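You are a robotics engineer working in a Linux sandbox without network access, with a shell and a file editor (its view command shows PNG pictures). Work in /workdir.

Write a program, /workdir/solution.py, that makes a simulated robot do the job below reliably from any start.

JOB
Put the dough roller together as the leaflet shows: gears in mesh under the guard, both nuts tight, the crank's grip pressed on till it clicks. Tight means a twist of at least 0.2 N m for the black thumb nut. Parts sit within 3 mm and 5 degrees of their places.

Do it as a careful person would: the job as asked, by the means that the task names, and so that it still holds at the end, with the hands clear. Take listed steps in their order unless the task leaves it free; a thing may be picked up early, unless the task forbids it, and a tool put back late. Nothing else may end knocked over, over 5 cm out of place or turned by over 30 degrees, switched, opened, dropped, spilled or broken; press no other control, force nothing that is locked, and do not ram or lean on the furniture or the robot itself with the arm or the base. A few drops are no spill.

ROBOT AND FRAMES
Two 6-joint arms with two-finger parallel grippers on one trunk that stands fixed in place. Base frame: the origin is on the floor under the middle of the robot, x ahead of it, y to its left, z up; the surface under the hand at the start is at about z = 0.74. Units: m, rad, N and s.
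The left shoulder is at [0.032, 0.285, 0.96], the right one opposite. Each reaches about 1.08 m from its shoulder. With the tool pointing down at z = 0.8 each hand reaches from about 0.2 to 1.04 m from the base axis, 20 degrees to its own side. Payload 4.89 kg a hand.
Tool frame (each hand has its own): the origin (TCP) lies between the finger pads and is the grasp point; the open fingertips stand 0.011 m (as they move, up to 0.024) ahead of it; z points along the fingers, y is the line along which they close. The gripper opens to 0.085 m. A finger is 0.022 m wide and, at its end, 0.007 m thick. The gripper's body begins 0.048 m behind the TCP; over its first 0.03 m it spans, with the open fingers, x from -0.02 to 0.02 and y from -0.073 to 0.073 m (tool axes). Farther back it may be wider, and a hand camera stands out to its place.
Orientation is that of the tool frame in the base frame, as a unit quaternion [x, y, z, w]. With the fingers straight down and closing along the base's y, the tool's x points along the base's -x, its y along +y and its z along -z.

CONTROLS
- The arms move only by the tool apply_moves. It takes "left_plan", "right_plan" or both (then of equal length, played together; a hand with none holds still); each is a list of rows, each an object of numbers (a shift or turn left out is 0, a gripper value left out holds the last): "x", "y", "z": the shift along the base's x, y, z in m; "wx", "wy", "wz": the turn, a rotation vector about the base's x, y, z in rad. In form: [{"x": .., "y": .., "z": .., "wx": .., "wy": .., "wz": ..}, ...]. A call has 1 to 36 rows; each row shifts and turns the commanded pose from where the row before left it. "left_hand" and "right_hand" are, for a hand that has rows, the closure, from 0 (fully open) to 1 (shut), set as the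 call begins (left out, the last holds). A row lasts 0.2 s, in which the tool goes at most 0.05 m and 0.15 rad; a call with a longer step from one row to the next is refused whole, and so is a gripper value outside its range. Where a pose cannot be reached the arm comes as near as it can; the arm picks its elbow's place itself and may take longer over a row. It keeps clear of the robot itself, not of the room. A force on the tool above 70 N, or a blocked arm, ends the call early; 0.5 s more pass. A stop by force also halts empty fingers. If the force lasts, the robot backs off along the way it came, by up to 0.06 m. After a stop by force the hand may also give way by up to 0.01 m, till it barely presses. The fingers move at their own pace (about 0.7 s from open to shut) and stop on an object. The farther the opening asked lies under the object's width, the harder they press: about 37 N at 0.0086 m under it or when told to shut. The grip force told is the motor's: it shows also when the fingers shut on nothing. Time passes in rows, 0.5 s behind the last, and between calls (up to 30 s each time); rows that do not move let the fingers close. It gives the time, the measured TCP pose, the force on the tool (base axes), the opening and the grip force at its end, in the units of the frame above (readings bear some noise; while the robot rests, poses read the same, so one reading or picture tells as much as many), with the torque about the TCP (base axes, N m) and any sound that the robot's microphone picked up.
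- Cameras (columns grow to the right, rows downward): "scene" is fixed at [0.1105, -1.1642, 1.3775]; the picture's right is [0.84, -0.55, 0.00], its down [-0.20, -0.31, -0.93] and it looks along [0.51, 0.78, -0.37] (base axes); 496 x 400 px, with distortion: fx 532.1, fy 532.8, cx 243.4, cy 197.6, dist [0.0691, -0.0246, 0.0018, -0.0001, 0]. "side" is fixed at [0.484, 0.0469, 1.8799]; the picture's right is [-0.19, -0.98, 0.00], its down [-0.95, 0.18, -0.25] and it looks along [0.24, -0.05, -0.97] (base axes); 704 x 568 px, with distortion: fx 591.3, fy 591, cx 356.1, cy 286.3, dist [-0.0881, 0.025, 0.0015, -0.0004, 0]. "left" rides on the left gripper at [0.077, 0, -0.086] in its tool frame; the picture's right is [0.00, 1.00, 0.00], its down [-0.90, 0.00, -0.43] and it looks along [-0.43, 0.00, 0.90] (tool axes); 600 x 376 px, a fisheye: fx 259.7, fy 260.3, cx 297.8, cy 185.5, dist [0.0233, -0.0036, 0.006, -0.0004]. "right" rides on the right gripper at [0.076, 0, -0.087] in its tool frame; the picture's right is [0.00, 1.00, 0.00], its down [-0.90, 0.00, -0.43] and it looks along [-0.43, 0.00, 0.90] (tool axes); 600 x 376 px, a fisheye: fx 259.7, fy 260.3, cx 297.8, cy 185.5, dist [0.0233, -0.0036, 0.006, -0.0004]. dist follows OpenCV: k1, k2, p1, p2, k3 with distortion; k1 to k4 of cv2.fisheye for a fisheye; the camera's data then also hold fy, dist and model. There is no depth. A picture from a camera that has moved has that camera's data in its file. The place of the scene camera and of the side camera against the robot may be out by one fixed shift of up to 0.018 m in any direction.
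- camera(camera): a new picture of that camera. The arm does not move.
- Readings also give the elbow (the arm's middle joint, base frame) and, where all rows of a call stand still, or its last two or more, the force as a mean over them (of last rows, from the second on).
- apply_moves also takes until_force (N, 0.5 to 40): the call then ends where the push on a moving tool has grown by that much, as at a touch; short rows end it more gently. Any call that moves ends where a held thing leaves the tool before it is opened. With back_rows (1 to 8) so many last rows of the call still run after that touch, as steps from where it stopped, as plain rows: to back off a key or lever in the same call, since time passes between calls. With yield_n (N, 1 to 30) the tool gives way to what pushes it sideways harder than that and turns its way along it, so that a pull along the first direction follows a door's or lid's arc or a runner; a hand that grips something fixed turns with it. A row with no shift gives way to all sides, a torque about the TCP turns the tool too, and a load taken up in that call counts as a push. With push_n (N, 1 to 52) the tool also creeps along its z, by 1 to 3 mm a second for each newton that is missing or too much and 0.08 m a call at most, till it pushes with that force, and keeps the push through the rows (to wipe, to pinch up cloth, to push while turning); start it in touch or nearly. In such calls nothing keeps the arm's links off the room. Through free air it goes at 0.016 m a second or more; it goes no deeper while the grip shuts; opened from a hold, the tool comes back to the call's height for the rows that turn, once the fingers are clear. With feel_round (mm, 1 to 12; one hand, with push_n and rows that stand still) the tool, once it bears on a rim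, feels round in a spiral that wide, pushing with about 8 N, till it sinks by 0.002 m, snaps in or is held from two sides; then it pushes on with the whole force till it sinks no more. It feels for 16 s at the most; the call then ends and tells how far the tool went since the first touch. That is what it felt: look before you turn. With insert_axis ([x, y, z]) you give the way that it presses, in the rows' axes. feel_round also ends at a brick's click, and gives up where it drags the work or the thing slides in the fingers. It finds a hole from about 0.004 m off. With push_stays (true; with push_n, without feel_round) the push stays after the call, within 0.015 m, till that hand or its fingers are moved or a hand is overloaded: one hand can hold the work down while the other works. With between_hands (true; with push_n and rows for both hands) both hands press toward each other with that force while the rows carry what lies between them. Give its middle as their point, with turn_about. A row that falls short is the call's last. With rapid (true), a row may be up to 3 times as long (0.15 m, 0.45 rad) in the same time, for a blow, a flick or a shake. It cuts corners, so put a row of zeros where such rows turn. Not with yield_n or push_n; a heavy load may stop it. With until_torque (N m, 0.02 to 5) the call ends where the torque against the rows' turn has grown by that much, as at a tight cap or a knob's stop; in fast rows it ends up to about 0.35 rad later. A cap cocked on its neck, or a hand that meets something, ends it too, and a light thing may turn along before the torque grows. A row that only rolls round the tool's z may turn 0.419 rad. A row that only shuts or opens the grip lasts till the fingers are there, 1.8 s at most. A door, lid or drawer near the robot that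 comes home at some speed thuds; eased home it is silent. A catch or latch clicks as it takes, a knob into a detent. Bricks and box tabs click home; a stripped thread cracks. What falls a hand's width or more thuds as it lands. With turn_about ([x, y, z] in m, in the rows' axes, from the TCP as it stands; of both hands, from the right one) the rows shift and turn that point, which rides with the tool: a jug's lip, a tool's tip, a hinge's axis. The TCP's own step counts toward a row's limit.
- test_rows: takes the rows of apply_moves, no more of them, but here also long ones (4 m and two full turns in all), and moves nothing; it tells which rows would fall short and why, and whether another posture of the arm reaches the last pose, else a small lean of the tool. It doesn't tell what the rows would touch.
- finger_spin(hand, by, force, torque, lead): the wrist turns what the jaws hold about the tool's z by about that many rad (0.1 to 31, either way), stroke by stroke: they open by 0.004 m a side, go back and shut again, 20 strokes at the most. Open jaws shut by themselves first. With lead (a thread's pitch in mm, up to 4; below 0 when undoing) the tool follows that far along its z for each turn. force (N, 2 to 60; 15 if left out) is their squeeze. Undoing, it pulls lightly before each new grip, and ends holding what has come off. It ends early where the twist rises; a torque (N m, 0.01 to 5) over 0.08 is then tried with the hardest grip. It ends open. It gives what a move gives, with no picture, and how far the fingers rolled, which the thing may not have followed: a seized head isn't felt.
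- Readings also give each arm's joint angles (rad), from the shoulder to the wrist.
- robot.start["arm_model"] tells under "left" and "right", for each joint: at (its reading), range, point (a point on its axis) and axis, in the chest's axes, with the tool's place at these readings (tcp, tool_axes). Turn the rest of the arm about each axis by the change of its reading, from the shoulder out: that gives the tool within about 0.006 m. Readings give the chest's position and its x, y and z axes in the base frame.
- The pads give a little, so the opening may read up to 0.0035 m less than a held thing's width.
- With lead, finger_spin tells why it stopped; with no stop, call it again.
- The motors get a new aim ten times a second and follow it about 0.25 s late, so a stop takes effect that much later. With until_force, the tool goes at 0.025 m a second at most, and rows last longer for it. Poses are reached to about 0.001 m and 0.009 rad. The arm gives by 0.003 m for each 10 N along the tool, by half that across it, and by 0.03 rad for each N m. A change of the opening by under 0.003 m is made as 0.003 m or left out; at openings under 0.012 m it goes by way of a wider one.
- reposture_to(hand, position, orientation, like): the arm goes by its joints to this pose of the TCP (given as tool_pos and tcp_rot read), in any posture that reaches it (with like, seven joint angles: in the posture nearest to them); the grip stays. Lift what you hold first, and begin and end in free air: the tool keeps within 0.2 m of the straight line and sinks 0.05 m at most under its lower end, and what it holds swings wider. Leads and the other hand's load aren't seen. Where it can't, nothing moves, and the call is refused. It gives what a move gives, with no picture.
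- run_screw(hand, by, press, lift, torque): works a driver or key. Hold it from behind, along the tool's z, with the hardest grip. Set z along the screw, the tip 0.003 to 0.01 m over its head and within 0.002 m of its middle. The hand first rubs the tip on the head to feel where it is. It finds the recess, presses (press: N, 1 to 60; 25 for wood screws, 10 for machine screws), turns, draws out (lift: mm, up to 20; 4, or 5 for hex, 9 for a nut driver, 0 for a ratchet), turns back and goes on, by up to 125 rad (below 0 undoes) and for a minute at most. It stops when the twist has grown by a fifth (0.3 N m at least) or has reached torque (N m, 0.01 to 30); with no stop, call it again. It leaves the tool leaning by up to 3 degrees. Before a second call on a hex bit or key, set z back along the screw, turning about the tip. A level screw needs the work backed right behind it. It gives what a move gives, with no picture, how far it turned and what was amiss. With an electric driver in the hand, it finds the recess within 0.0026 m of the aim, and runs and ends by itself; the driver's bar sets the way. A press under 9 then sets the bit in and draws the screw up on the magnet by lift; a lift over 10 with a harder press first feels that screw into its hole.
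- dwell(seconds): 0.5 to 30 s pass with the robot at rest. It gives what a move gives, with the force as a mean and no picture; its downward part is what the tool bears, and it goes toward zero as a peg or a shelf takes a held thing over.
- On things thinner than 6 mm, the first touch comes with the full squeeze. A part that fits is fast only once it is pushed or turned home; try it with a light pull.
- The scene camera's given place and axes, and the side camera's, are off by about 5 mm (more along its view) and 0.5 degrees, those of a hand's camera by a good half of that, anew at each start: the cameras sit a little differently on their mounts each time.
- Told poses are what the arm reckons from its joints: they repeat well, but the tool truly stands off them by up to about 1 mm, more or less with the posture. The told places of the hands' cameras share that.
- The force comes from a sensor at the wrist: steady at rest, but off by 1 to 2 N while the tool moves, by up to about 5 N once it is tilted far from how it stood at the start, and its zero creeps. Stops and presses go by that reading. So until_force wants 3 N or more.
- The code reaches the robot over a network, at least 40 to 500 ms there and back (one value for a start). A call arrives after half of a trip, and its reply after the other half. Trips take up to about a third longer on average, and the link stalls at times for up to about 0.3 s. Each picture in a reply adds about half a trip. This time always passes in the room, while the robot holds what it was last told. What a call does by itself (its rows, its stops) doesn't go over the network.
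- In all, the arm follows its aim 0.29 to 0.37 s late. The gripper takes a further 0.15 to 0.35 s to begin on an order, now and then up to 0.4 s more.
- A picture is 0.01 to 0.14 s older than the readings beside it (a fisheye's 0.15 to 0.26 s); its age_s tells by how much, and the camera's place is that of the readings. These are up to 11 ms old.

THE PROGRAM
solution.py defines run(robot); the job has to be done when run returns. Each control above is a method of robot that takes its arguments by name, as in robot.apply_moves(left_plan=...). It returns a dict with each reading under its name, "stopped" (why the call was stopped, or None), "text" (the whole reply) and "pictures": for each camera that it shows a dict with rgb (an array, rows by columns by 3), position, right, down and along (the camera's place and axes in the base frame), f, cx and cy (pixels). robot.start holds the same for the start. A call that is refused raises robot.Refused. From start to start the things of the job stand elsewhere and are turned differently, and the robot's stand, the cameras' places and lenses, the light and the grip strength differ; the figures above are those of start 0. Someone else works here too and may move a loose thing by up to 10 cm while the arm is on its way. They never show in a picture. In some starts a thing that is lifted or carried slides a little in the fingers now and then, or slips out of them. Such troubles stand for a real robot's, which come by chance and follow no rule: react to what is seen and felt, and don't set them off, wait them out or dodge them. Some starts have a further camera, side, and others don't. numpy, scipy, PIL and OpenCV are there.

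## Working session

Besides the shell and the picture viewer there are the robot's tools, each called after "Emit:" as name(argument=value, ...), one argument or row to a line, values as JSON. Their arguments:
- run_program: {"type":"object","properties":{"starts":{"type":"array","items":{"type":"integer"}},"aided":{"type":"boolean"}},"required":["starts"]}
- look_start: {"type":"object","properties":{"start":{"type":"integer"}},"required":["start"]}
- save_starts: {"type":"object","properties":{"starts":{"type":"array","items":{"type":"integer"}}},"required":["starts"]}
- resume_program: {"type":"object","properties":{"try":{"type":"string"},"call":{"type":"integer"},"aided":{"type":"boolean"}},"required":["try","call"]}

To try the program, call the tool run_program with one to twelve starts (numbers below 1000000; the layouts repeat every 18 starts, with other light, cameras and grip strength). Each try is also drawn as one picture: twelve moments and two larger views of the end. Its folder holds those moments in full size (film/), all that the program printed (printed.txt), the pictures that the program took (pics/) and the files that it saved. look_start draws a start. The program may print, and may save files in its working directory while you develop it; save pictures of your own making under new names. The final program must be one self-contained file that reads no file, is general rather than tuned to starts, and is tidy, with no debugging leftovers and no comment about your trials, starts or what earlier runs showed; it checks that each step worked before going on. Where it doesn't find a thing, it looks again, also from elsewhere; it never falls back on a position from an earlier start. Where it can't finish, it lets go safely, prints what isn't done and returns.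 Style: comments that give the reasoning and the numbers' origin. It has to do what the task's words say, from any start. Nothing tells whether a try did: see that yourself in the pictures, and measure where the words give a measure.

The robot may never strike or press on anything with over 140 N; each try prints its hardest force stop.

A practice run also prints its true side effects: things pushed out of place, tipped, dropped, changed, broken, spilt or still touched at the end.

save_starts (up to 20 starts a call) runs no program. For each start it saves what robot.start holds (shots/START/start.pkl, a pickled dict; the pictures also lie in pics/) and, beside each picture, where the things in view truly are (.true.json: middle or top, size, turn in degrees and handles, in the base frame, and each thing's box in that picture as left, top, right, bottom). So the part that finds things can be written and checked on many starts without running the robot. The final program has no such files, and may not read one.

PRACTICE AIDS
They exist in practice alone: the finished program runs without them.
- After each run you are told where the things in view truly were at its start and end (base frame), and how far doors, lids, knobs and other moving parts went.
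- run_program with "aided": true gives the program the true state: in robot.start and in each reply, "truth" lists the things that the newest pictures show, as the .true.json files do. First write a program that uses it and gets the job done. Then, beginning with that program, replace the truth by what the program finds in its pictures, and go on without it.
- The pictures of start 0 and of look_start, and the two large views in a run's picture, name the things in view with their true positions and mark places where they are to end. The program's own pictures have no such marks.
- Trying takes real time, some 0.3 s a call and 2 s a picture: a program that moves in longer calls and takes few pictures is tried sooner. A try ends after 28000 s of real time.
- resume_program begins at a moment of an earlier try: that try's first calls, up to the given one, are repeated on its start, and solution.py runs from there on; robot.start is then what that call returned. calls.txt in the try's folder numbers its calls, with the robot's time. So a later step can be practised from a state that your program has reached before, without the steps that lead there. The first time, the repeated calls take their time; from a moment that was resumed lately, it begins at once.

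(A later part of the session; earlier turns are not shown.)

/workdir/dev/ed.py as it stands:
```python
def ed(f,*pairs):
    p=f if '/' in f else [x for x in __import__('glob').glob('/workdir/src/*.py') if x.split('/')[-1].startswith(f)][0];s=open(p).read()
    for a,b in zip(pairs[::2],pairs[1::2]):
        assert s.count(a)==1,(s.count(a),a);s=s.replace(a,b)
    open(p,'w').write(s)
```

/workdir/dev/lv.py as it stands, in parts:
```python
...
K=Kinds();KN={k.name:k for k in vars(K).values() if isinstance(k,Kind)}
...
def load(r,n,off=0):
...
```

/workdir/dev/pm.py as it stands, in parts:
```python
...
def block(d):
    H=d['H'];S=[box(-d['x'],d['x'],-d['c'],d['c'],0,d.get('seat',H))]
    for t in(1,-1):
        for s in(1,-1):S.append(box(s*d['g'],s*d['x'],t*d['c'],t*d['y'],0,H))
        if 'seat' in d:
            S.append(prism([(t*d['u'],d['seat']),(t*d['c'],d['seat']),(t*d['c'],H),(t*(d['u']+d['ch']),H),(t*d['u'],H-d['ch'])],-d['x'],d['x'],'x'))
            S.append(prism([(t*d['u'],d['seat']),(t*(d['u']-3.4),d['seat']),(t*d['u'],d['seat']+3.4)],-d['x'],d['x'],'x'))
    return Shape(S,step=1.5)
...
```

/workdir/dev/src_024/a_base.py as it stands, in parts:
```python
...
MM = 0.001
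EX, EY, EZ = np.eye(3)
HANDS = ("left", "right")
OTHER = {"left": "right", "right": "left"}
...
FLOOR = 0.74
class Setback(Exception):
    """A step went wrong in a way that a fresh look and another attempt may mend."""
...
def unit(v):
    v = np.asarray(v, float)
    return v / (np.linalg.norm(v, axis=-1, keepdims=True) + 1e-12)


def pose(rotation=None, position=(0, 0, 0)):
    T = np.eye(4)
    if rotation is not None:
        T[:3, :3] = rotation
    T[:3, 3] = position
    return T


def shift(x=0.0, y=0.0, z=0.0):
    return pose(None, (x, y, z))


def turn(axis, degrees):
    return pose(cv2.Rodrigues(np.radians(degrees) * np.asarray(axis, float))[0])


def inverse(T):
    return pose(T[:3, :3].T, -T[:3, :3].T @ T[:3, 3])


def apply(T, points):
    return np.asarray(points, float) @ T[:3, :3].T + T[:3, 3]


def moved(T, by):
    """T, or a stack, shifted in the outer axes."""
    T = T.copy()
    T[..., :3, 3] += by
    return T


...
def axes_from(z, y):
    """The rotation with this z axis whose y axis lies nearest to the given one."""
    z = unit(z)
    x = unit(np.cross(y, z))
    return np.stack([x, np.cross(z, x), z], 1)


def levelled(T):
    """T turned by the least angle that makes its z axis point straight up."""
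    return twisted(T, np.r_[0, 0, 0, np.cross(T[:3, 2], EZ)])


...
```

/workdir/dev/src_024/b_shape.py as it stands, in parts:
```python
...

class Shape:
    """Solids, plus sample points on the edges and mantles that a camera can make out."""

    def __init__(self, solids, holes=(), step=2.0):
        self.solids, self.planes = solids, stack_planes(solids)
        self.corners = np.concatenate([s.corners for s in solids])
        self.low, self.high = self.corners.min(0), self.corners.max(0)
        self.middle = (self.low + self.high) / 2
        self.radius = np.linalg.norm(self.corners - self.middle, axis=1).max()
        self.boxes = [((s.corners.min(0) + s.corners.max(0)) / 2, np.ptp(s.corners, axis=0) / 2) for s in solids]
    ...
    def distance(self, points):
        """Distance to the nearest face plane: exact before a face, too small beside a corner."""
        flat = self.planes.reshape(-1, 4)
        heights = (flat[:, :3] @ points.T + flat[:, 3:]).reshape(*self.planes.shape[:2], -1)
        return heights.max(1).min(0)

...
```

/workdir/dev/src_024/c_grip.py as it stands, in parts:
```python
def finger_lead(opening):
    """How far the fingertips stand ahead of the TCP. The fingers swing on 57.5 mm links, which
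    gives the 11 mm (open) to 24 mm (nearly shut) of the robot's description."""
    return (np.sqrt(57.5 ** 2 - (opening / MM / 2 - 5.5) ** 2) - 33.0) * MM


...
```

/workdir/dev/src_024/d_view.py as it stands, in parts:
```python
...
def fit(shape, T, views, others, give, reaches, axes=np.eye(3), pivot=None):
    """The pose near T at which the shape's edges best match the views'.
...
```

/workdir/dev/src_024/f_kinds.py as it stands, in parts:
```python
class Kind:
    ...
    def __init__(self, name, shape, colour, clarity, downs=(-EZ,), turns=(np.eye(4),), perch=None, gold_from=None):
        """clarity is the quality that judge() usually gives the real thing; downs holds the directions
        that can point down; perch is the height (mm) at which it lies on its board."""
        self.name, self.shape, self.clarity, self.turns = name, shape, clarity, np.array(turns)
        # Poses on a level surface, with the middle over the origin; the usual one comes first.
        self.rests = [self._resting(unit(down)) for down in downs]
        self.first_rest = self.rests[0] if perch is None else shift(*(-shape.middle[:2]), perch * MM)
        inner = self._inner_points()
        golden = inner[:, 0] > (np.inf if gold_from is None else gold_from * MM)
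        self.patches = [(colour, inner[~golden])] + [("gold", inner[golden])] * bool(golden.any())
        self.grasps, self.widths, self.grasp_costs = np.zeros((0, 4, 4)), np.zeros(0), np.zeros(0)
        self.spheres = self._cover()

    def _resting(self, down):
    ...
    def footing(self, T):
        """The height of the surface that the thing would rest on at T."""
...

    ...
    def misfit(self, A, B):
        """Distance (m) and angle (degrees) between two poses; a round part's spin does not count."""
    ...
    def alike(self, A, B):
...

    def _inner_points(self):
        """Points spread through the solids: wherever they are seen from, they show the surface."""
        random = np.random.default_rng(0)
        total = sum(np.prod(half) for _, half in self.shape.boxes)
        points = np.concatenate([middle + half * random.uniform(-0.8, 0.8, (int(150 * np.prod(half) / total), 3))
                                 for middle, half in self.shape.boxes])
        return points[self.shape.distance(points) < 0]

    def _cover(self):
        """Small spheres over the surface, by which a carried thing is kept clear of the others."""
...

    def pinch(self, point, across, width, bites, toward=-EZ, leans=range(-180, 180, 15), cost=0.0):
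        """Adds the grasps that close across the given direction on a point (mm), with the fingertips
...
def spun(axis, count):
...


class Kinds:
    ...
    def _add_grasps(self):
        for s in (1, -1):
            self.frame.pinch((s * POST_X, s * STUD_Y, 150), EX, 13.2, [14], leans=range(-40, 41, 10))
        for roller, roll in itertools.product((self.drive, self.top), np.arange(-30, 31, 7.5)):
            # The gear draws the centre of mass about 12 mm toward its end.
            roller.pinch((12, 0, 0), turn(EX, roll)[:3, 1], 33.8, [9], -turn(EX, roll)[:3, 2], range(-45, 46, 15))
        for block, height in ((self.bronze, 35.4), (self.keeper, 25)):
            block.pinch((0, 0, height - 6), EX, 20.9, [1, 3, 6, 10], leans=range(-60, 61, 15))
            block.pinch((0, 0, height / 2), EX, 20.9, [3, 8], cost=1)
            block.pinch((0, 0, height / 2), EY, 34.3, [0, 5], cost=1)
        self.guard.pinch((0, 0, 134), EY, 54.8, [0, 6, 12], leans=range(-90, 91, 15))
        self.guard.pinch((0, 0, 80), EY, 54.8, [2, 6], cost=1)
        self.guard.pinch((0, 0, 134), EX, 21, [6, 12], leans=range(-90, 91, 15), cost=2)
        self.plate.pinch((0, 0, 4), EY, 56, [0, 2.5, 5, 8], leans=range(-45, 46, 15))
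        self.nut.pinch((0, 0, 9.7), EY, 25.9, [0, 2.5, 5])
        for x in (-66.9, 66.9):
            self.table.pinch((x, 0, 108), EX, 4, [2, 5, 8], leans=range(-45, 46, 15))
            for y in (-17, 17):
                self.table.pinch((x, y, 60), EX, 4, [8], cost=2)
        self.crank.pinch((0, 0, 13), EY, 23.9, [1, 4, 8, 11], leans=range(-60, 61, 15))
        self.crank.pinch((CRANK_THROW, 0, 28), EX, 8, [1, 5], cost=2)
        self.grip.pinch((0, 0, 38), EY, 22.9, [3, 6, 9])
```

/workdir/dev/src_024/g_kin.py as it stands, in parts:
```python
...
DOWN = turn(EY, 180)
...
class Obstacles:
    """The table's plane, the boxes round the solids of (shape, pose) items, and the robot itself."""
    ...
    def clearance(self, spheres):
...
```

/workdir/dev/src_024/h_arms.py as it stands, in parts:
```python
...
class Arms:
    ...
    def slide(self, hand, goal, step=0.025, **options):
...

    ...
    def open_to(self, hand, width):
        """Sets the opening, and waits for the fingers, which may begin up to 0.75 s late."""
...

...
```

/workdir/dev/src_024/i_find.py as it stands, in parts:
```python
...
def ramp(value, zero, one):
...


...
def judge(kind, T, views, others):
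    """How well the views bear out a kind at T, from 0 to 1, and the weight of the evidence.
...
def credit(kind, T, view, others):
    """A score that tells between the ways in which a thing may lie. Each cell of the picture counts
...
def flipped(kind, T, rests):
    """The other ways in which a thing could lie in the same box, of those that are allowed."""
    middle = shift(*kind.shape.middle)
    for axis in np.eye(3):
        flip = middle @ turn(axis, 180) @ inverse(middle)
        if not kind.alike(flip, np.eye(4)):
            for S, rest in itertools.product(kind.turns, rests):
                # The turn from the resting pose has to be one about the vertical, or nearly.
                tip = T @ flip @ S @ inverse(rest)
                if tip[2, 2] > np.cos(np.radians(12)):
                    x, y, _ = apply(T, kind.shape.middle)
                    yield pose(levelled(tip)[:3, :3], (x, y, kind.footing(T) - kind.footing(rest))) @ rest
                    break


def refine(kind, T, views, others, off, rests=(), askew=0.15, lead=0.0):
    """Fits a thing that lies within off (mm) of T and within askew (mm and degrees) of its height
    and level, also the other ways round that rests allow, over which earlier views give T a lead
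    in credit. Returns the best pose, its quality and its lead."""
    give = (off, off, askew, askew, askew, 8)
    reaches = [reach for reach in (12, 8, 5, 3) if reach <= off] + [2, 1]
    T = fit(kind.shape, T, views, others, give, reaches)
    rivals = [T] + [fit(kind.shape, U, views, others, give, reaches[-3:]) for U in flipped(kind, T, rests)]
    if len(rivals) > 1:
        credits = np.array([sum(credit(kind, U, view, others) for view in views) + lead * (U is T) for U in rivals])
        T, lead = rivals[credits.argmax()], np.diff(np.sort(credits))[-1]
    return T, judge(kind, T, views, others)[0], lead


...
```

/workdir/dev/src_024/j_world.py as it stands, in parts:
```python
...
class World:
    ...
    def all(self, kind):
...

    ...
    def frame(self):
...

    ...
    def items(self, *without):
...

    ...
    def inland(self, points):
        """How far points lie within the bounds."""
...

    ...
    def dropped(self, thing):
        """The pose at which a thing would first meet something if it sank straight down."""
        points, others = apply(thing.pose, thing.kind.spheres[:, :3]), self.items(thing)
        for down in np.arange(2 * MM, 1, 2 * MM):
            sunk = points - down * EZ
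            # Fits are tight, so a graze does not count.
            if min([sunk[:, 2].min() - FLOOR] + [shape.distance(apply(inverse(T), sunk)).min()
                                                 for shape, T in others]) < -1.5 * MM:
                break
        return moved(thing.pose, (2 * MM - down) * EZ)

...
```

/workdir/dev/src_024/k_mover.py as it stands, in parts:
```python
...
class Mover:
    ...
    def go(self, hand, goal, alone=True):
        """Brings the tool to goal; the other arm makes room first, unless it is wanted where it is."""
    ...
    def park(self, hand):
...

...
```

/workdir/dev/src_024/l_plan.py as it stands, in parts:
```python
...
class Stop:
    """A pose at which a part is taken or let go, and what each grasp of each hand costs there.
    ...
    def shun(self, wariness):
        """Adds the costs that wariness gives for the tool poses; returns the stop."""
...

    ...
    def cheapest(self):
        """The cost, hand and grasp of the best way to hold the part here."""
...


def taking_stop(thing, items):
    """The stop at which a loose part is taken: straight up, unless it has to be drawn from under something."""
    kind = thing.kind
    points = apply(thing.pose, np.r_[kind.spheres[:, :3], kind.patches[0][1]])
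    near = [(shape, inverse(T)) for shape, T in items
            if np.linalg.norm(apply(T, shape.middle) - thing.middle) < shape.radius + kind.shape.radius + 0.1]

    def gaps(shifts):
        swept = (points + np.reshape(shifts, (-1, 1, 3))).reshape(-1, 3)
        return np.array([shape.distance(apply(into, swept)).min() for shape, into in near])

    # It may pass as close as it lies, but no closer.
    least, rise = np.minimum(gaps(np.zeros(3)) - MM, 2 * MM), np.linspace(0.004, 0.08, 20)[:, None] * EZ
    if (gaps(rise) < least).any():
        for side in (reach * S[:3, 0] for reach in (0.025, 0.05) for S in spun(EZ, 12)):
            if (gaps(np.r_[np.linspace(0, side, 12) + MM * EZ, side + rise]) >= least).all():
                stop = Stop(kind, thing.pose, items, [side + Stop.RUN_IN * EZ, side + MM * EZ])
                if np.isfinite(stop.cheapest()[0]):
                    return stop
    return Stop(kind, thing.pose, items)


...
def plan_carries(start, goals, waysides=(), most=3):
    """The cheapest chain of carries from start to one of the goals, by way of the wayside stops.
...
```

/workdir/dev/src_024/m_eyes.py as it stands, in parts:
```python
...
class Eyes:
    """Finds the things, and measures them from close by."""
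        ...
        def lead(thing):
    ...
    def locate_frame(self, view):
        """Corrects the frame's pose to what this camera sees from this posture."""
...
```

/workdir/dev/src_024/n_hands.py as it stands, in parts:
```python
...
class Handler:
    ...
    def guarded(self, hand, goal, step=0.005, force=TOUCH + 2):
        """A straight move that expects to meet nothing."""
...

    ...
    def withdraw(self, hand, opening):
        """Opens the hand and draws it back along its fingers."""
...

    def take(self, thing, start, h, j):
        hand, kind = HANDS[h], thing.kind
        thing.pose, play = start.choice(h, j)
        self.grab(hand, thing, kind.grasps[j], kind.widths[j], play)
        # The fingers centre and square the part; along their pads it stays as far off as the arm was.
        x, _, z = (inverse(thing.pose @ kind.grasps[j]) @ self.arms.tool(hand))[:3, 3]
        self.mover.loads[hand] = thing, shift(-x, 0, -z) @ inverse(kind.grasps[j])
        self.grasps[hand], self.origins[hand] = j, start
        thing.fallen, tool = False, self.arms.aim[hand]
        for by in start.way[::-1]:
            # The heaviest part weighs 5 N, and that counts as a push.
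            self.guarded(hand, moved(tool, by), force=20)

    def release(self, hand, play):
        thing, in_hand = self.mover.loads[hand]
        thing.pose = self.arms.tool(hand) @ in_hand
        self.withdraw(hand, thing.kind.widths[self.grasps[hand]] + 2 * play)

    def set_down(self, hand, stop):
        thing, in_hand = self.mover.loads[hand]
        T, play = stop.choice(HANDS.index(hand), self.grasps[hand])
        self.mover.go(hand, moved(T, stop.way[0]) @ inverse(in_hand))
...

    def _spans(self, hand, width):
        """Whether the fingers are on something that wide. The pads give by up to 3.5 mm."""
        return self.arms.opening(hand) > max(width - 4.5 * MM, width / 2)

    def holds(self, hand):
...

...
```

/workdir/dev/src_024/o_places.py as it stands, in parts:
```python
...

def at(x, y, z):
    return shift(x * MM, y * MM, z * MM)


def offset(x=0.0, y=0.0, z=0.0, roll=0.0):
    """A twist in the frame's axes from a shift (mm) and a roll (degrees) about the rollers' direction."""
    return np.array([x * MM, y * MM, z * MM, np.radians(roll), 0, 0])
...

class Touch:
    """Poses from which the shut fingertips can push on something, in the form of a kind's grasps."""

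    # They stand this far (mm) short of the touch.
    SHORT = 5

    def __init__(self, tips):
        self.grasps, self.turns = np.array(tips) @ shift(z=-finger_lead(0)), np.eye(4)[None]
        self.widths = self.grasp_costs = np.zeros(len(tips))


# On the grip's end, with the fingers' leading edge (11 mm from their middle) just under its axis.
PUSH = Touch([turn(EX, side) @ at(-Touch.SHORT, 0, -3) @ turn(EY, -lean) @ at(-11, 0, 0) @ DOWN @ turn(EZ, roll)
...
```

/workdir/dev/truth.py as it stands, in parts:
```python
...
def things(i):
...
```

View /workdir/dev/m.png

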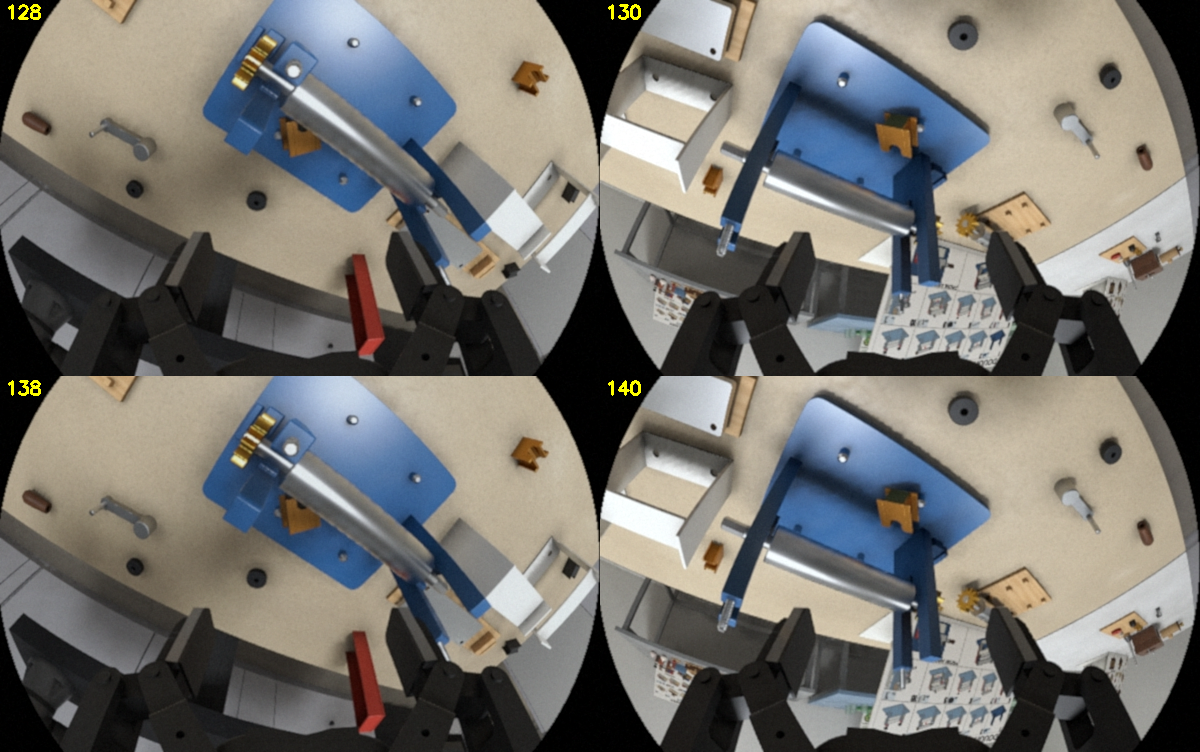

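```bash
cd /workdir/dev; cat > e2.py <<'EOF'
from ed import ed
ed('o_', '''def at(x, y, z):
    return shift(x * MM, y * MM, z * MM)


''', '', '''class Touch:
    """Poses from which the shut fingertips can push on something, in the form of a kind's grasps."""

    # They stand this far (mm) short of the touch.
    SHORT = 5

    def __init__(self, tips):
        self.grasps, self.turns = np.array(tips) @ shift(z=-finger_lead(0)), np.eye(4)[None]
        self.widths = self.grasp_costs = np.zeros(len(tips))


''', '')
ed('a_', '''def turn(axis, degrees):''', '''def at(x, y, z):
    """A shift that is given in mm."""
    return shift(x * MM, y * MM, z * MM)


def turn(axis, degrees):''')
ed('b_', '''class Shape:
''', '''def sunk(points, items):
    """How deep the points reach into the table or into the (shape, pose) items."""
    return max([FLOOR - points[:, 2].min()] + [-shape.distance(apply(inverse(T), points)).min() for shape, T in items])


class Shape:
''')
ed('j_', '''            sunk = points - down * EZ
            # Fits are tight, so a graze does not count.
            if min([sunk[:, 2].min() - FLOOR] + [shape.distance(apply(inverse(T), sunk)).min()
                                                 for shape, T in others]) < -1.5 * MM:
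                break
''', '''            # Fits are tight, so a graze does not count.
            if sunk(points - down * EZ, others) > 1.5 * MM:
                break
''')
ed('f_', '''        self.spheres = self._cover()
''', '''        self.spheres, self.flips = self._cover(), self._flips()
''', '''    def _inner_points(self):''', '''    def _flips(self):
        """The half turns that leave the thing's box in place, or its main body, and so are easily overlooked."""
        flips, centres = [np.eye(4)], (self.shape.middle, self.shape.boxes[0][0])
        for centre, axis in itertools.product(centres, np.eye(3)):
            flip = shift(*centre) @ turn(axis, 180) @ shift(*-centre)
            if (np.linalg.norm(centre - self.shape.middle) < 3 * MM
                    and all(distance > 2 * MM or angle > 20 for distance, angle in (self.misfit(flip, T) for T in flips))):
                flips.append(flip)
        return np.reshape(flips[1:], (-1, 4, 4))

    def _inner_points(self):''', '''            block.pinch((0, 0, height / 2), EY, 34.3, [0, 5], cost=1)
''', '''            block.pinch((0, 0, height / 2), EY, 34.3, [0, 5], cost=1)
            block.pinch((0, 0, height / 2), EZ, height, [-3, 5], toward=EX, cost=2)
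''', '''        self.nut.pinch((0, 0, 9.7), EY, 25.9, [0, 2.5, 5])
''', '''        self.nut.pinch((0, 0, 9.7), EY, 25.9, [0, 2.5, 5])
        self.nut.pinch((0, 0, 7.2), EZ, 14.4, [4], toward=EX, leans=[0], cost=2)
''')
ed('i_', '''    middle = shift(*kind.shape.middle)
    for axis in np.eye(3):
        flip = middle @ turn(axis, 180) @ inverse(middle)
        if not kind.alike(flip, np.eye(4)):
            for S, rest in itertools.product(kind.turns, rests):
                # The turn from the resting pose has to be one about the vertical, or nearly.
                tip = T @ flip @ S @ inverse(rest)
                if tip[2, 2] > np.cos(np.radians(12)):
                    x, y, _ = apply(T, kind.shape.middle)
                    yield pose(levelled(tip)[:3, :3], (x, y, kind.footing(T) - kind.footing(rest))) @ rest
                    break
''', '''    for flip in kind.flips:
        for S, rest in itertools.product(kind.turns, rests):
            # The turn from the resting pose has to be one about the vertical, or nearly.
            tip = T @ flip @ S @ inverse(rest)
            if tip[2, 2] > np.cos(np.radians(12)):
                x, y, _ = apply(T, kind.shape.middle)
                yield pose(levelled(tip)[:3, :3], (x, y, kind.footing(T) - kind.footing(rest))) @ rest
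                break
''')
EOF
python3 e2.py; cat core.py; grep -n "" ../runs/024_start42/log.txt | sed -n '/\[624\]/,/\[690\]/p' | cut -c1-210 | grep -v "TEXT\|  \. " | head -50
```

```text
import glob,pickle,json
L=lambda *a:None
for _f in sorted(x.split('/')[-1][:-3] for x in glob.glob('/workdir/src/*.py')): exec(compile(open(f'/workdir/src/{_f}.py').read(),_f,'exec'))
def tool_of(r,h): return pose(Rotation.from_quat(r[h+'_tcp_rot']).as_matrix(),r[h+'_tool_pos'])
S0=pickle.load(open('/workdir/shots/0/start.pkl','rb'))
NOM={h:inverse(tool_of(S0,h))@View(h,S0['pictures'][h],{}).told for h in HANDS}
def loadv(fn,mounts):
    p,r=pickle.load(open(fn,'rb')); tag=fn.split('/')[-1][:-4]
    h='right' if tag[:2] in('gd','bd') or tag in('t_top','t_c','pl_top') else 'left'
    v=View(h,p,mounts,None,.085); v.tool=v.told@inverse(NOM[h]); v.tag=tag; return v
def overlay(v,items,target=None,span=None,N=600,others=(),gamma=.75,up=None):
    eye=v.camera[:3,3]
    if target is None: target=apply(items[0][1],items[0][0].middle)
    if span is None: span=items[0][0].radius*2.3
    d=unit(target-eye)
    if up is None: up=EZ if d[2]>-.95 else EX
    r=unit(np.cross(d,up)); dn=np.cross(d,r); g=(np.arange(N)-N/2+.5)*span/N
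    uv=v.project(target+g[None,:,None]*r+g[:,None,None]*dn).astype(np.float32)
    im=cv2.remap(v.rgb,uv[...,0],uv[...,1],cv2.INTER_CUBIC); im=np.ascontiguousarray((255*(im/255.)**gamma).astype(np.uint8)[...,::-1])
    for k,(sh,T) in enumerate(items):
        P,_=v.visible_edges(sh,T,[o for o in list(items)+list(others) if o[1] is not T]); Y=apply(T,P)-eye
        s=np.linalg.norm(target-eye)/np.maximum(Y@d,1e-3); q=np.c_[(Y@r)*s,(Y@dn)*s]*N/span+N/2-.5
        for x in q[(np.abs(q)<2*N).all(1)]: cv2.circle(im,tuple(int(a) for a in x*16),17,[(0,255,0),(255,0,255),(0,0,255),(255,255,0)][k%4],-1,cv2.LINE_AA,4)
    cv2.putText(im,getattr(v,'tag',''),(5,18),0,.6,(0,255,255),2); return im
def sheet(ims,cols,fn='m.png'):
    ims=list(ims)
    while len(ims)%cols: ims.append(np.zeros_like(ims[0]))
    cv2.imwrite('/workdir/dev/'+fn,np.vstack([np.hstack(ims[i:i+cols]) for i in range(0,len(ims),cols)]))

np.set_printoptions(precision=2,suppress=True,linewidth=170)
def truth_pose(K,t):
    n=t['name'];c=np.array(t['centre']);Z=lambda a:shift(c[0],c[1],.74)@turn(EZ,t['yaw']+a)
    if 'frame' in n:return K.frame,Z(0)@K.frame.first_rest
    if 'bronze' in n:return K.bronze,Z(0)@K.bronze.first_rest
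    if 'keeper' in n:return K.keeper,Z(0)@K.keeper.first_rest
    if 'thumb' in n:return K.nut,Z(0)@K.nut.first_rest
    if 'dough' in n:return K.table,Z(0)@K.table.first_rest
    if 'top plate' in n:return K.plate,Z(0)@K.plate.first_rest
    if 'roller crank' in n:return K.crank,Z(180)@K.crank.first_rest
    if 'guard' in n:return K.guard,Z(0)@K.guard.rests[0 if t['tilt']<45 else 1]
    if 'walnut' in n:return K.grip,Z(0)@K.grip.first_rest
    if 'long' in n:return K.drive,Z(-156)@K.drive.first_rest
    if 'short' in n:return K.top,Z(-159)@K.top.first_rest
    if 'board' in n and t['size'][0]>.2:return K.board,Z(0)@K.board.first_rest
    return None,None
444:[624]   measure crank grip [622, 624] True q1.13 lead51 [ 0.2  -0.1  -0.05] [ 0.   -0.   -0.17]
445:[624]   found [-16.09  11.33  -0.  ] [ 0.   -0.   -1.65]
446:[624] FIND AGAIN thumb nut
447:[634]   measure thumb nut [632, 634] True q0.94 lead14 [-0.08  0.14 -0.11] [ 0.87 -0.44 -0.03]
448:[634]   found [-21.61 149.98 -25.17] [-29.12 -37.18  14.66]
449:[634] STEP do thumb nut at the gears' end t=1991.6 cpu387
450:[634] FIND AGAIN thumb nut
451:[644]   measure thumb nut [642, 644] True q1.01 lead17 [ 0.15  0.08 -0.06] [ 0.9   0.15 -0.1 ]
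452:[644]   found [0.14 0.24 0.  ] [ 1.63  1.74 -0.48]
453:[644]  grab left thumb nut lean2 w25.9 play4 [0.  0.  7.2]
455:[647]   measure thumb nut [647] True q0.99 lead16 [-0.14 -0.07  0.08] [ 0.8   0.77 -0.44]
460:[653]   frame q1.22 [-0.19 -0.32  0.13] [ 0.01  0.06 -0.07]
461:[653]   HELD 1 93 98  [  2.09   0.21  -2.4   -0.06 -18.7   -0.03] 0.7 0.66
462:[653]   held q0.70 [0.34 0.08 0.09] [-0.05  0.02 -0.01]
463:[656]   settle 3 [-0.38  0.15 -0.57] [ 0.17  0.13 -0.21]
465:[658]   frame q1.30 [ 0.08 -0.06  0.07] [ 0.01 -0.01 -0.01]
466:[658]   HELD 1 95 98  [  3.72   0.1   -4.19   0.03 -14.22  -0.  ] 0.72 0.66
467:[658]   held q0.72 [0.1  0.06 0.02] [-0.03 -0.93 -0.  ]
468:[661]   settle 3 [-0.72  0.16  0.42] [0.01 0.31 0.4 ]
470:[662]   enter [0. 0. 0. 0.] -3.7
473:[663]   screw [-0.42  1.15 -2.78]
476:[664]   screw [-1.37  0.97 -1.68]
479:[665]   screw [-1.3   0.78 -1.18]
482:[666]   screw [-1.55  0.83 -1.48]
485:[667]   screw [-1.31  1.13 -1.47]
488:[668]   screw [-0.58  1.16 -1.46]
490:[671]   frame q1.26 [ 0.25  0.01 -0.02] [-0.    0.    0.02]
491:[671]   fitted thumb nut q0.70 [ 0.69 -1.05 -0.73] [0.89 0.05 0.  ] seat [ 82.69 -21.05 174.17]
493:[674]   frame q1.09 [-0.21  0.01 -0.22] [ 0.   -0.    0.05]
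494:[674]   fitted thumb nut q0.76 [ 0.32  1.   -0.35] [0.03 0.03 0.  ] seat [ 82.32 -19.   174.55]
495:[674]  grab left thumb nut lean0 w25.9 play9 [0.  0.  7.2]
497:[677]   frame q1.13 [ 0.06  0.23 -0.07] [-0.01 -0.    0.05]
503:[681]   screw [-0.58 -0.73 -0.95]
506:[682]   screw [-0.44 -0.75  0.15]
509:[683]   screw [0.12 0.69 3.46]
511:[686]   frame q1.05 [ 0.17  0.13 -0.03] [0.   0.   0.02]
512:[686]   fitted thumb nut q0.85 [-0.05  1.28 -0.72] [-0.26 -0.08 -0.  ] seat [ 81.95 -18.72 174.18]
514:[689]   frame q1.29 [ 0.03 -0.46  0.17] [-0.01  0.   -0.08]
515:[689]   fitted thumb nut q0.81 [ 1.06 -0.28 -0.4 ] [-0.36  0.08  0.  ] seat [ 83.06 -20.28 174.5 ]
516:[689] SETBACK the thumb nut is not fast < do >
517:[693]   measure frame [691, 693] True q1.20 lead30 [-0.16 -0.07 -0.06] [ 0.05 -0.07  0.01]
518:[693] STEP do thumb nut at the gears' end t=2710.5 cpu409
519:[695]   frame q1.03 [-0.13  0.19  0.1 ] [0.07 0.06 0.04]
520:[695]   fitted thumb nut q0.84 [-0.21  0.89 -0.3 ] [0.27 0.03 0.  ] seat [ 81.79 -19.11 174.6 ]
521:[697]   frame q1.28 [ 0.33 -0.11 -0.15] [-0.01  0.   -0.08]
522:[697]   fitted thumb nut q0.76 [ 0.82 -0.28 -0.37] [-0.09  0.07  0.  ] seat [ 82.82 -20.28 174.53]
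523:[697]  grab left thumb nut lean0 w25.9 play9 [0.  0.  7.2]
525:[700]   frame q1.08 [-0.34  0.11  0.  ] [0.  0.  0.1]
531:[704]   screw [-0.62 -0.57 -0.47]
534:[705]   screw [-0.8   0.55  0.33]
```

```bash
cd /workdir/dev; cat > e2.py <<'EOF'
from ed import ed
ed('i_', '''    rivals = [T] + [fit(kind.shape, U, views, others, give, reaches[-3:]) for U in flipped(kind, T, rests)]
    if len(rivals) > 1:
        credits = np.array([sum(credit(kind, U, view, others) for view in views) + lead * (U is T) for U in rivals])
''', '''    flips = T @ kind.flips if askew > 1 else flipped(kind, T, rests)
    rivals = [T] + [fit(kind.shape, U, views, others, give, reaches[-3:]) for U in flips]
    if len(rivals) > 1:
        # A pose that reaches into something by more than the error of the views is the less likely.
        credits = np.array([sum(credit(kind, U, view, others) for view in views) + lead * (U is T)
                            - 60 * ramp(sunk(apply(U, kind.spheres[:, :3]), others), 2 * MM, 5 * MM) for U in rivals])
''', '''    and level, also the other ways round that rests allow, over which earlier views give T a lead
    in credit. Returns the best pose, its quality and its lead."""''', '''    and level, also the other ways round (those that rests allow, if it lies flat), over which earlier
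    views give T a lead in credit. Returns the best pose, its quality and its lead."""''')
EOF
python3 e2.py; cat > t6.py <<'EOF'
exec(open('/workdir/dev/lv.py').read())
for k in KN.values(): print(k.name,len(k.flips),len(k.grasps))
def nut(W,v): return min(W.all(K.nut),key=lambda t:0 if t.fallen else 1)
for ns in ((632,634),(642,644),(647,)):
    vs=[load('024_start42',n) for n in ns];W=vs[-1][1];vs=[v for v,_ in vs]
    st=pickle.load(open(f'/workdir/runs/024_start42/v_{ns[-1]}.pkl','rb'))[3]
    t=[W.things[i] for i,x in enumerate(st['things']) if x[3] and x[0]=='thumb nut'][0];o=W.items(t)
    T=fit(K.nut.shape,t.pose,vs,o,(8,8,4,4,4,8),(8,5,3,2,1))
    for U in [T,*(T@K.nut.flips)]:
        U=fit(K.nut.shape,U,vs,o,(8,8,4,4,4,8),(3,2,1))
        print(ns,U[2,2].round(2),(K.nut.footing(U)-FLOOR)*1e3,[round(credit(K.nut,U,v,o)) for v in vs],judge(K.nut,U,vs,o),sunk(apply(U,K.nut.spheres[:,:3]),o)*1e3)
for n in (671,674,686,689,695,697):
    v,W=load('024_start42',n);t=[x for x in W.fitted if x.kind is K.nut][0];o=W.items(t)
    out=[]
    for U in [t.pose,*(t.pose@K.nut.flips)]:
        U=fit(K.nut.shape,U,[v],o,(1,1,1,3,1,1),(3,2,1,.7));out.append((round(credit(K.nut,U,v,o)),*np.round(judge(K.nut,U,[v],o),2)))
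    print(n,out)
EOF
python3 t6.py
```

```text
Traceback (most recent call last):
  File "/workdir/dev/t6.py", line 1, in <module>
    exec(open('/workdir/dev/lv.py').read())
    ~~~~^^^^^^^^^^^^^^^^^^^^^^^^^^^^^^^^^^^
  File "<string>", line 1, in <module>
  File "<string>", line 3, in <module>
  File "o_places", line 100, in <module>
NameError: name 'Touch' is not defined
```

```bash
cd /workdir/dev; cat > e2.py <<'EOF'
from ed import ed
ed('l_', '''def taking_stop(thing, items):
    """The stop at which a loose part is taken: straight up, unless it has to be drawn from under something."""
    kind = thing.kind
    points = apply(thing.pose, np.r_[kind.spheres[:, :3], kind.patches[0][1]])
    near = [(shape, inverse(T)) for shape, T in items
            if np.linalg.norm(apply(T, shape.middle) - thing.middle) < shape.radius + kind.shape.radius + 0.1]

    def gaps(shifts):
        swept = (points + np.reshape(shifts, (-1, 1, 3))).reshape(-1, 3)
        return np.array([shape.distance(apply(into, swept)).min() for shape, into in near])

    # It may pass as close as it lies, but no closer.
    least, rise = np.minimum(gaps(np.zeros(3)) - MM, 2 * MM), np.linspace(0.004, 0.08, 20)[:, None] * EZ
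    if (gaps(rise) < least).any():
        for side in (reach * S[:3, 0] for reach in (0.025, 0.05) for S in spun(EZ, 12)):
            if (gaps(np.r_[np.linspace(0, side, 12) + MM * EZ, side + rise]) >= least).all():
                stop = Stop(kind, thing.pose, items, [side + Stop.RUN_IN * EZ, side + MM * EZ])
                if np.isfinite(stop.cheapest()[0]):
                    return stop
    return Stop(kind, thing.pose, items)
''', '''def passes(thing, items, shifts):
    """Whether a thing can go through these shifts. It may pass as close to the items as it lies, but no closer."""
    points = apply(thing.pose, np.r_[thing.kind.spheres[:, :3], thing.kind.patches[0][1]])
    swept = (points + np.reshape(shifts, (-1, 1, 3))).reshape(-1, 3)
    for shape, T in items:
        if np.linalg.norm(apply(T, shape.middle) - thing.middle) < shape.radius + thing.kind.shape.radius + 0.1:
            now, then = (shape.distance(apply(inverse(T), cloud)).min() for cloud in (points, swept))
            if then < min(now - MM, 2 * MM):
                return False
    return True


def sideways(thing, items):
    """The level shifts by which a thing could slide, the short ones first."""
    for reach, S in itertools.product((0.025, 0.05), spun(EZ, 12)):
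        if passes(thing, items, np.linspace(0, reach * S[:3, 0], 12) + MM * EZ):
            yield reach * S[:3, 0]


def taking_stop(thing, items):
    """The stop at which a loose part is taken: straight up, unless it has to be drawn from under something."""
    rise = np.linspace(0.004, 0.08, 20)[:, None] * EZ
    for side in () if passes(thing, items, rise) else sideways(thing, items):
        if passes(thing, items, side + rise):
            stop = Stop(thing.kind, thing.pose, items, [side + Stop.RUN_IN * EZ, side + MM * EZ])
            if np.isfinite(stop.cheapest()[0]):
                return stop
    return Stop(thing.kind, thing.pose, items)


class Touch:
    """Poses from which the shut fingertips can push on something, in the form of a kind's grasps."""

    # They stand this far (mm) short of the touch.
    SHORT = 5

    def __init__(self, tips):
        self.grasps, self.turns = np.array(tips) @ shift(z=-finger_lead(0)), np.eye(4)[None]
        self.widths = self.grasp_costs = np.zeros(len(tips))


def nudging_tips():
    """Fingertips that lean every way, each just behind the origin along x, and just above it."""
    end = MM * np.array(list(itertools.product((-11, 11), (-9.5, 9.5), (0, -8))))
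    for height, lean, roll in itertools.product((3, 9), (0, 20, 40, 58), range(0, 360, 90)):
        for side in range(0, 360 if lean else 90, 45):
            tip = turn(EZ, side) @ turn(EY, lean) @ DOWN @ turn(EZ, roll)
            x, _, z = apply(tip, end).T / MM
            yield at(-x.max() - Touch.SHORT, 0, height - z.min()) @ tip


NUDGE = Touch(list(nudging_tips()))
''')
ed('n_', '''    def _spans(self, hand, width):''', '''    def _nudges(self, thing):
        """The ways to push a part that the hand has room for: cost, hand, the tool's start and its shift."""
        world, kind, items = self.world, thing.kind, self.world.items(thing)
        points, obstacles = apply(thing.pose, kind.shape.corners), Obstacles(items)
        for side in sideways(thing, items):
            ahead, way = unit(side), side + Touch.SHORT * MM * unit(side)
            behind = thing.middle + ((points - thing.middle) @ ahead).min() * ahead
            first = pose(axes_from(EZ, np.cross(EZ, ahead)), (*behind[:2], kind.footing(thing.pose)))
            cost, chain = plan_carries(Stop(NUDGE, first, world.items(), ()).shun(self.mover.wariness),
                                       [Stop(NUDGE, moved(first, way), items, [-way])])
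            if chain and world.inland(thing.middle + side) > min(0.03, world.inland(thing.middle)):
                # It should end where it can be taken, or at least with more room over it.
                cost += min(Stop(kind, moved(thing.pose, side), items).cheapest()[0], 12)
                cost -= 100 * obstacles.clearance(np.r_[thing.middle + side + 0.09 * EZ, 0.05])
                yield cost, HANDS[chain[0][2]], first @ NUDGE.grasps[chain[0][3]], way

    def nudge(self, thing):
        """Pushes a part that the fingers cannot get round to a more open spot, with the shut fingertips."""
        _, hand, tool, way = min(self._nudges(thing), key=lambda nudge: nudge[0], default=(None,) * 4)
        if hand is None:
            raise Setback(f"no hand can get at the {thing.kind.name}")
        self.mover.park(OTHER[hand])
        self.arms.open_to(hand, 0)
        self.mover.go(hand, tool @ shift(z=-Stop.RUN_IN))
        self.mover.troubles.append(tool)
        try:
            self.guarded(hand, tool)
            self.arms.slide(hand, moved(tool, way), 0.004, until_force=self.TOUCH + 3)
            thing.pose, thing.fallen = moved(thing.pose, (self.arms.tool(hand) - tool)[:3, 3]), True
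            self.arms.slide(hand, tool, 0.008)
        finally:
            self.withdraw(hand, 0)

    def _spans(self, hand, width):''', '''        for by in start.way[::-1]:
            # The heaviest part weighs 5 N, and that counts as a push.
            self.guarded(hand, moved(tool, by), force=20)
''', '''        try:
            for by in start.way[::-1]:
                # The heaviest part weighs 5 N, and that counts as a push.
                self.guarded(hand, moved(tool, by), force=20)
        except Setback:
            if self.holds(hand):
                # It has caught on something: it goes back, to be taken in another way.
                self.mover.troubles.append(tool)
                self.arms.slide(hand, tool, 0.005, until_force=20)
                self.release(hand, play)
            raise
''')
EOF
python3 e2.py; python3 t6.py
```

```text
frame 3 36
leaflet 3 0
rollers' rack 3 0
plate's board 3 0
drive roller 1 126
top roller 1 126
bronze block 1 360
keeper 0 360
guard 3 202
top plate 1 56
thumb nut 2 146
dough table 1 132
crank 3 140
crank grip 1 144
(632, 634) 1.0 -5.916081389768624 [33, 30] (np.float64(0.6813165980522082), np.float64(62.34517073843182)) 5.912957380140971
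(632, 634) -1.0 -4.024557475539092 [38, 18] (np.float64(0.5130116670588867), np.float64(37.166789219652)) 4.024557475539092
(632, 634) -1.0 -0.8422925666412562 [38, 35] (np.float64(0.6591471104026487), np.float64(79.90981138000929)) 0.8422925666412562
(642, 644) 1.0 -5.751818083753246 [29, 36] (np.float64(0.7239014748679927), np.float64(68.26331209607298)) 5.75412427089772
(642, 644) -1.0 -4.981583820096835 [31, 19] (np.float64(0.47072293892042305), np.float64(22.438018056517492)) 4.981583820096835
(642, 644) -1.0 -0.8536400189536053 [31, 41] (np.float64(0.6924674750398386), np.float64(86.44962236231159)) 0.847351618469161
(647,) 1.0 -5.647306214214276 [79] (np.float64(0.7217976075675706), np.float64(37.22255416083881)) 5.647306214214276
(647,) -1.0 -2.175435346168153 [84] (np.float64(0.679136264491399), np.float64(45.27674965201062)) 2.175435346168153
(647,) -1.0 -1.1699001167315703 [94] (np.float64(0.761451743598214), np.float64(58.15644753123004)) 1.1699001167315703
671 [(71, np.float64(0.51), np.float64(11.59)), (85, np.float64(0.65), np.float64(36.25)), (78, np.float64(0.54), np.float64(21.37))]
674 [(20, np.float64(0.55), np.float64(25.99)), (26, np.float64(0.53), np.float64(29.21)), (24, np.float64(0.49), np.float64(29.29))]
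686 [(62, np.float64(0.61), np.float64(23.02)), (78, np.float64(0.71), np.float64(40.48)), (68, np.float64(0.59), np.float64(29.88))]
689 [(37, np.float64(0.56), np.float64(17.83)), (44, np.float64(0.62), np.float64(32.35)), (39, np.float64(0.52), np.float64(17.92))]
695 [(39, np.float64(0.61), np.float64(23.61)), (41, np.float64(0.62), np.float64(28.03)), (42, np.float64(0.6), np.float64(31.41))]
697 [(37, np.float64(0.57), np.float64(18.55)), (45, np.float64(0.6), np.float64(30.76)), (41, np.float64(0.54), np.float64(22.05))]
```

```bash
cd /workdir/dev; cat > t7.py <<'EOF'
exec(open('/workdir/dev/lv.py').read())
import re,collections
from multiprocessing import Pool
def one(d):
    r=d.split('/')[-1];out=[]
    for line in open(d+'/log.txt'):
        m=re.match(r'\[(\d+)\]   fitted (thumb nut|bronze block|crank grip) q([\d.]+).*seat \[(.*)\]',line)
        if not m or not os.path.exists(f'{d}/v_{int(m[1]):03d}.pkl'): continue
        n=int(m[1]);v,W=load(r,n);k=KN[m[2]];p=np.array(m[4].split(),float)*MM
        c=[x for x in W.fitted if x.kind is k]
        if not c: continue
        t=min(c,key=lambda x:np.linalg.norm(x.seat[:3,3]-p))
        if np.linalg.norm(t.seat[:3,3]-p)>.012: continue
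        E=Eyes(None,W,None)
        try:E.locate_frame(v)
        except Setback: continue
        S=t.seat.copy();S[:3,3]=p;T=W.frame.pose@S;o=W.items(t);res=[]
        for U in [T,*(T@k.flips)]:
            U=fit(k.shape,U,[v],o,(1,1,1,3,1,1),(3,2,1,.7));res.append((credit(k,U,v,o),*judge(k,U,[v],o)))
        res=np.array(res);out.append((r,n,k.name,*(res[1:].max(0)-res[0])))
    return out
with Pool(4) as p: R=sum(p.map(one,sorted(glob.glob('/workdir/runs/02[014]_*'))),[])
for k in ('thumb nut','bronze block','crank grip'):
    A=[x for x in R if x[2]==k and not (x[0]=='024_start42' and x[1]>660)];X=np.array([x[3:] for x in A])
    print(k,len(A),np.percentile(X,[10,50,90,97,100],axis=0).T,sep='\n');print([x for x in A if x[3]>0 or x[5]>0])
EOF
nproc; time python3 t7.py
```

```text
2
thumb nut
90
[[-17.9  -13.27  -2.9   -1.27   2.32]
 [ -0.27  -0.24  -0.16  -0.01   0.02]
 [-25.77 -23.3  -14.04  -5.95  -2.51]]
[('024_start42', 557, 'thumb nut', np.float64(2.3181651862581987), np.float64(0.015419438577237765), np.float64(-2.5141153430227448)), ('024_start42', 559, 'thumb nut', np.float64(2.2013167819535084), np.float64(0.0025664797009723878), np.float64(-3.459030138656736))]
bronze block
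74
[[-29.82 -13.11  -6.41  -1.59   2.11]
 [ -0.12  -0.05   0.05   0.09   0.11]
 [-31.65 -11.27  -2.23   0.69   3.79]]
[('020_start32', 403, 'bronze block', np.float64(-3.509387228959092), np.float64(0.10561841098087893), np.float64(0.14956085890500503)), ('021_start37', 148, 'bronze block', np.float64(-1.2148141756744941), np.float64(-0.05646890470721694), np.float64(0.814198494097969)), ('021_start39', 157, 'bronze block', np.float64(-7.503325353913667), np.float64(0.0821201090822698), np.float64(1.335552620361863)), ('024_start42', 219, 'bronze block', np.float64(2.1071357089095812), np.float64(0.114220128724424), np.float64(3.7891893514161623))]
crank grip
90
[[-39.65 -18.39   0.02   1.89   7.34]
 [ -0.4   -0.3    0.     0.03   0.18]
 [-50.01 -29.88  -0.24   3.31  14.51]]
[('020_start22', 621, 'crank grip', np.float64(0.3282951505145997), np.float64(-0.008209243483805362), np.float64(-0.8759800377148954)), ('020_start27', 653, 'crank grip', np.float64(1.2796466337676904), np.float64(-0.03010759672025176), np.float64(-4.809071313768873)), ('020_start27', 653, 'crank grip', np.float64(1.4947284837010741), np.float64(-0.041220195459303166), np.float64(-6.156165672418485)), ('021_start36', 562, 'crank grip', np.float64(-1.7358787628031749), np.float64(0.001631885341473377), np.float64(3.760465579947164)), ('021_start36', 564, 'crank grip', np.float64(3.1578030832489787), np.float64(0.020836448413831865), np.float64(0.8303237163310104)), ('021_start36', 566, 'crank grip', np.float64(1.432942894099014), np.float64(-0.01451750560628566), np.float64(-5.036935018050599)), ('021_start41', 695, 'crank grip', np.float64(0.1619593505882051), np.float64(-0.2281766506763101), np.float64(-3.125737836425086)), ('024_start43', 592, 'crank grip', np.float64(7.3380511808318865), np.float64(0.17624970676805388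), np.float64(14.511088750827305)), ('024_start46', 558, 'crank grip', np.float64(2.6828232167325794), np.float64(0.04273885207540695), np.float64(6.980233587466175)), ('024_start46', 560, 'crank grip', np.float64(1.4816880956896288), np.float64(-0.006157961626263822), np.float64(-4.330724827971196)), ('024_start48', 620, 'crank grip', np.float64(-5.0847359353072505), np.float64(-0.023200996263216395), np.float64(0.551443164943052)), ('024_start56', 595, 'crank grip', np.float64(-0.5457160785190682), np.float64(0.03467029409522196), np.float64(3.0895971316817104))]
real	0m45.875s
user	1m26.812s
sys	0m0.896s
```

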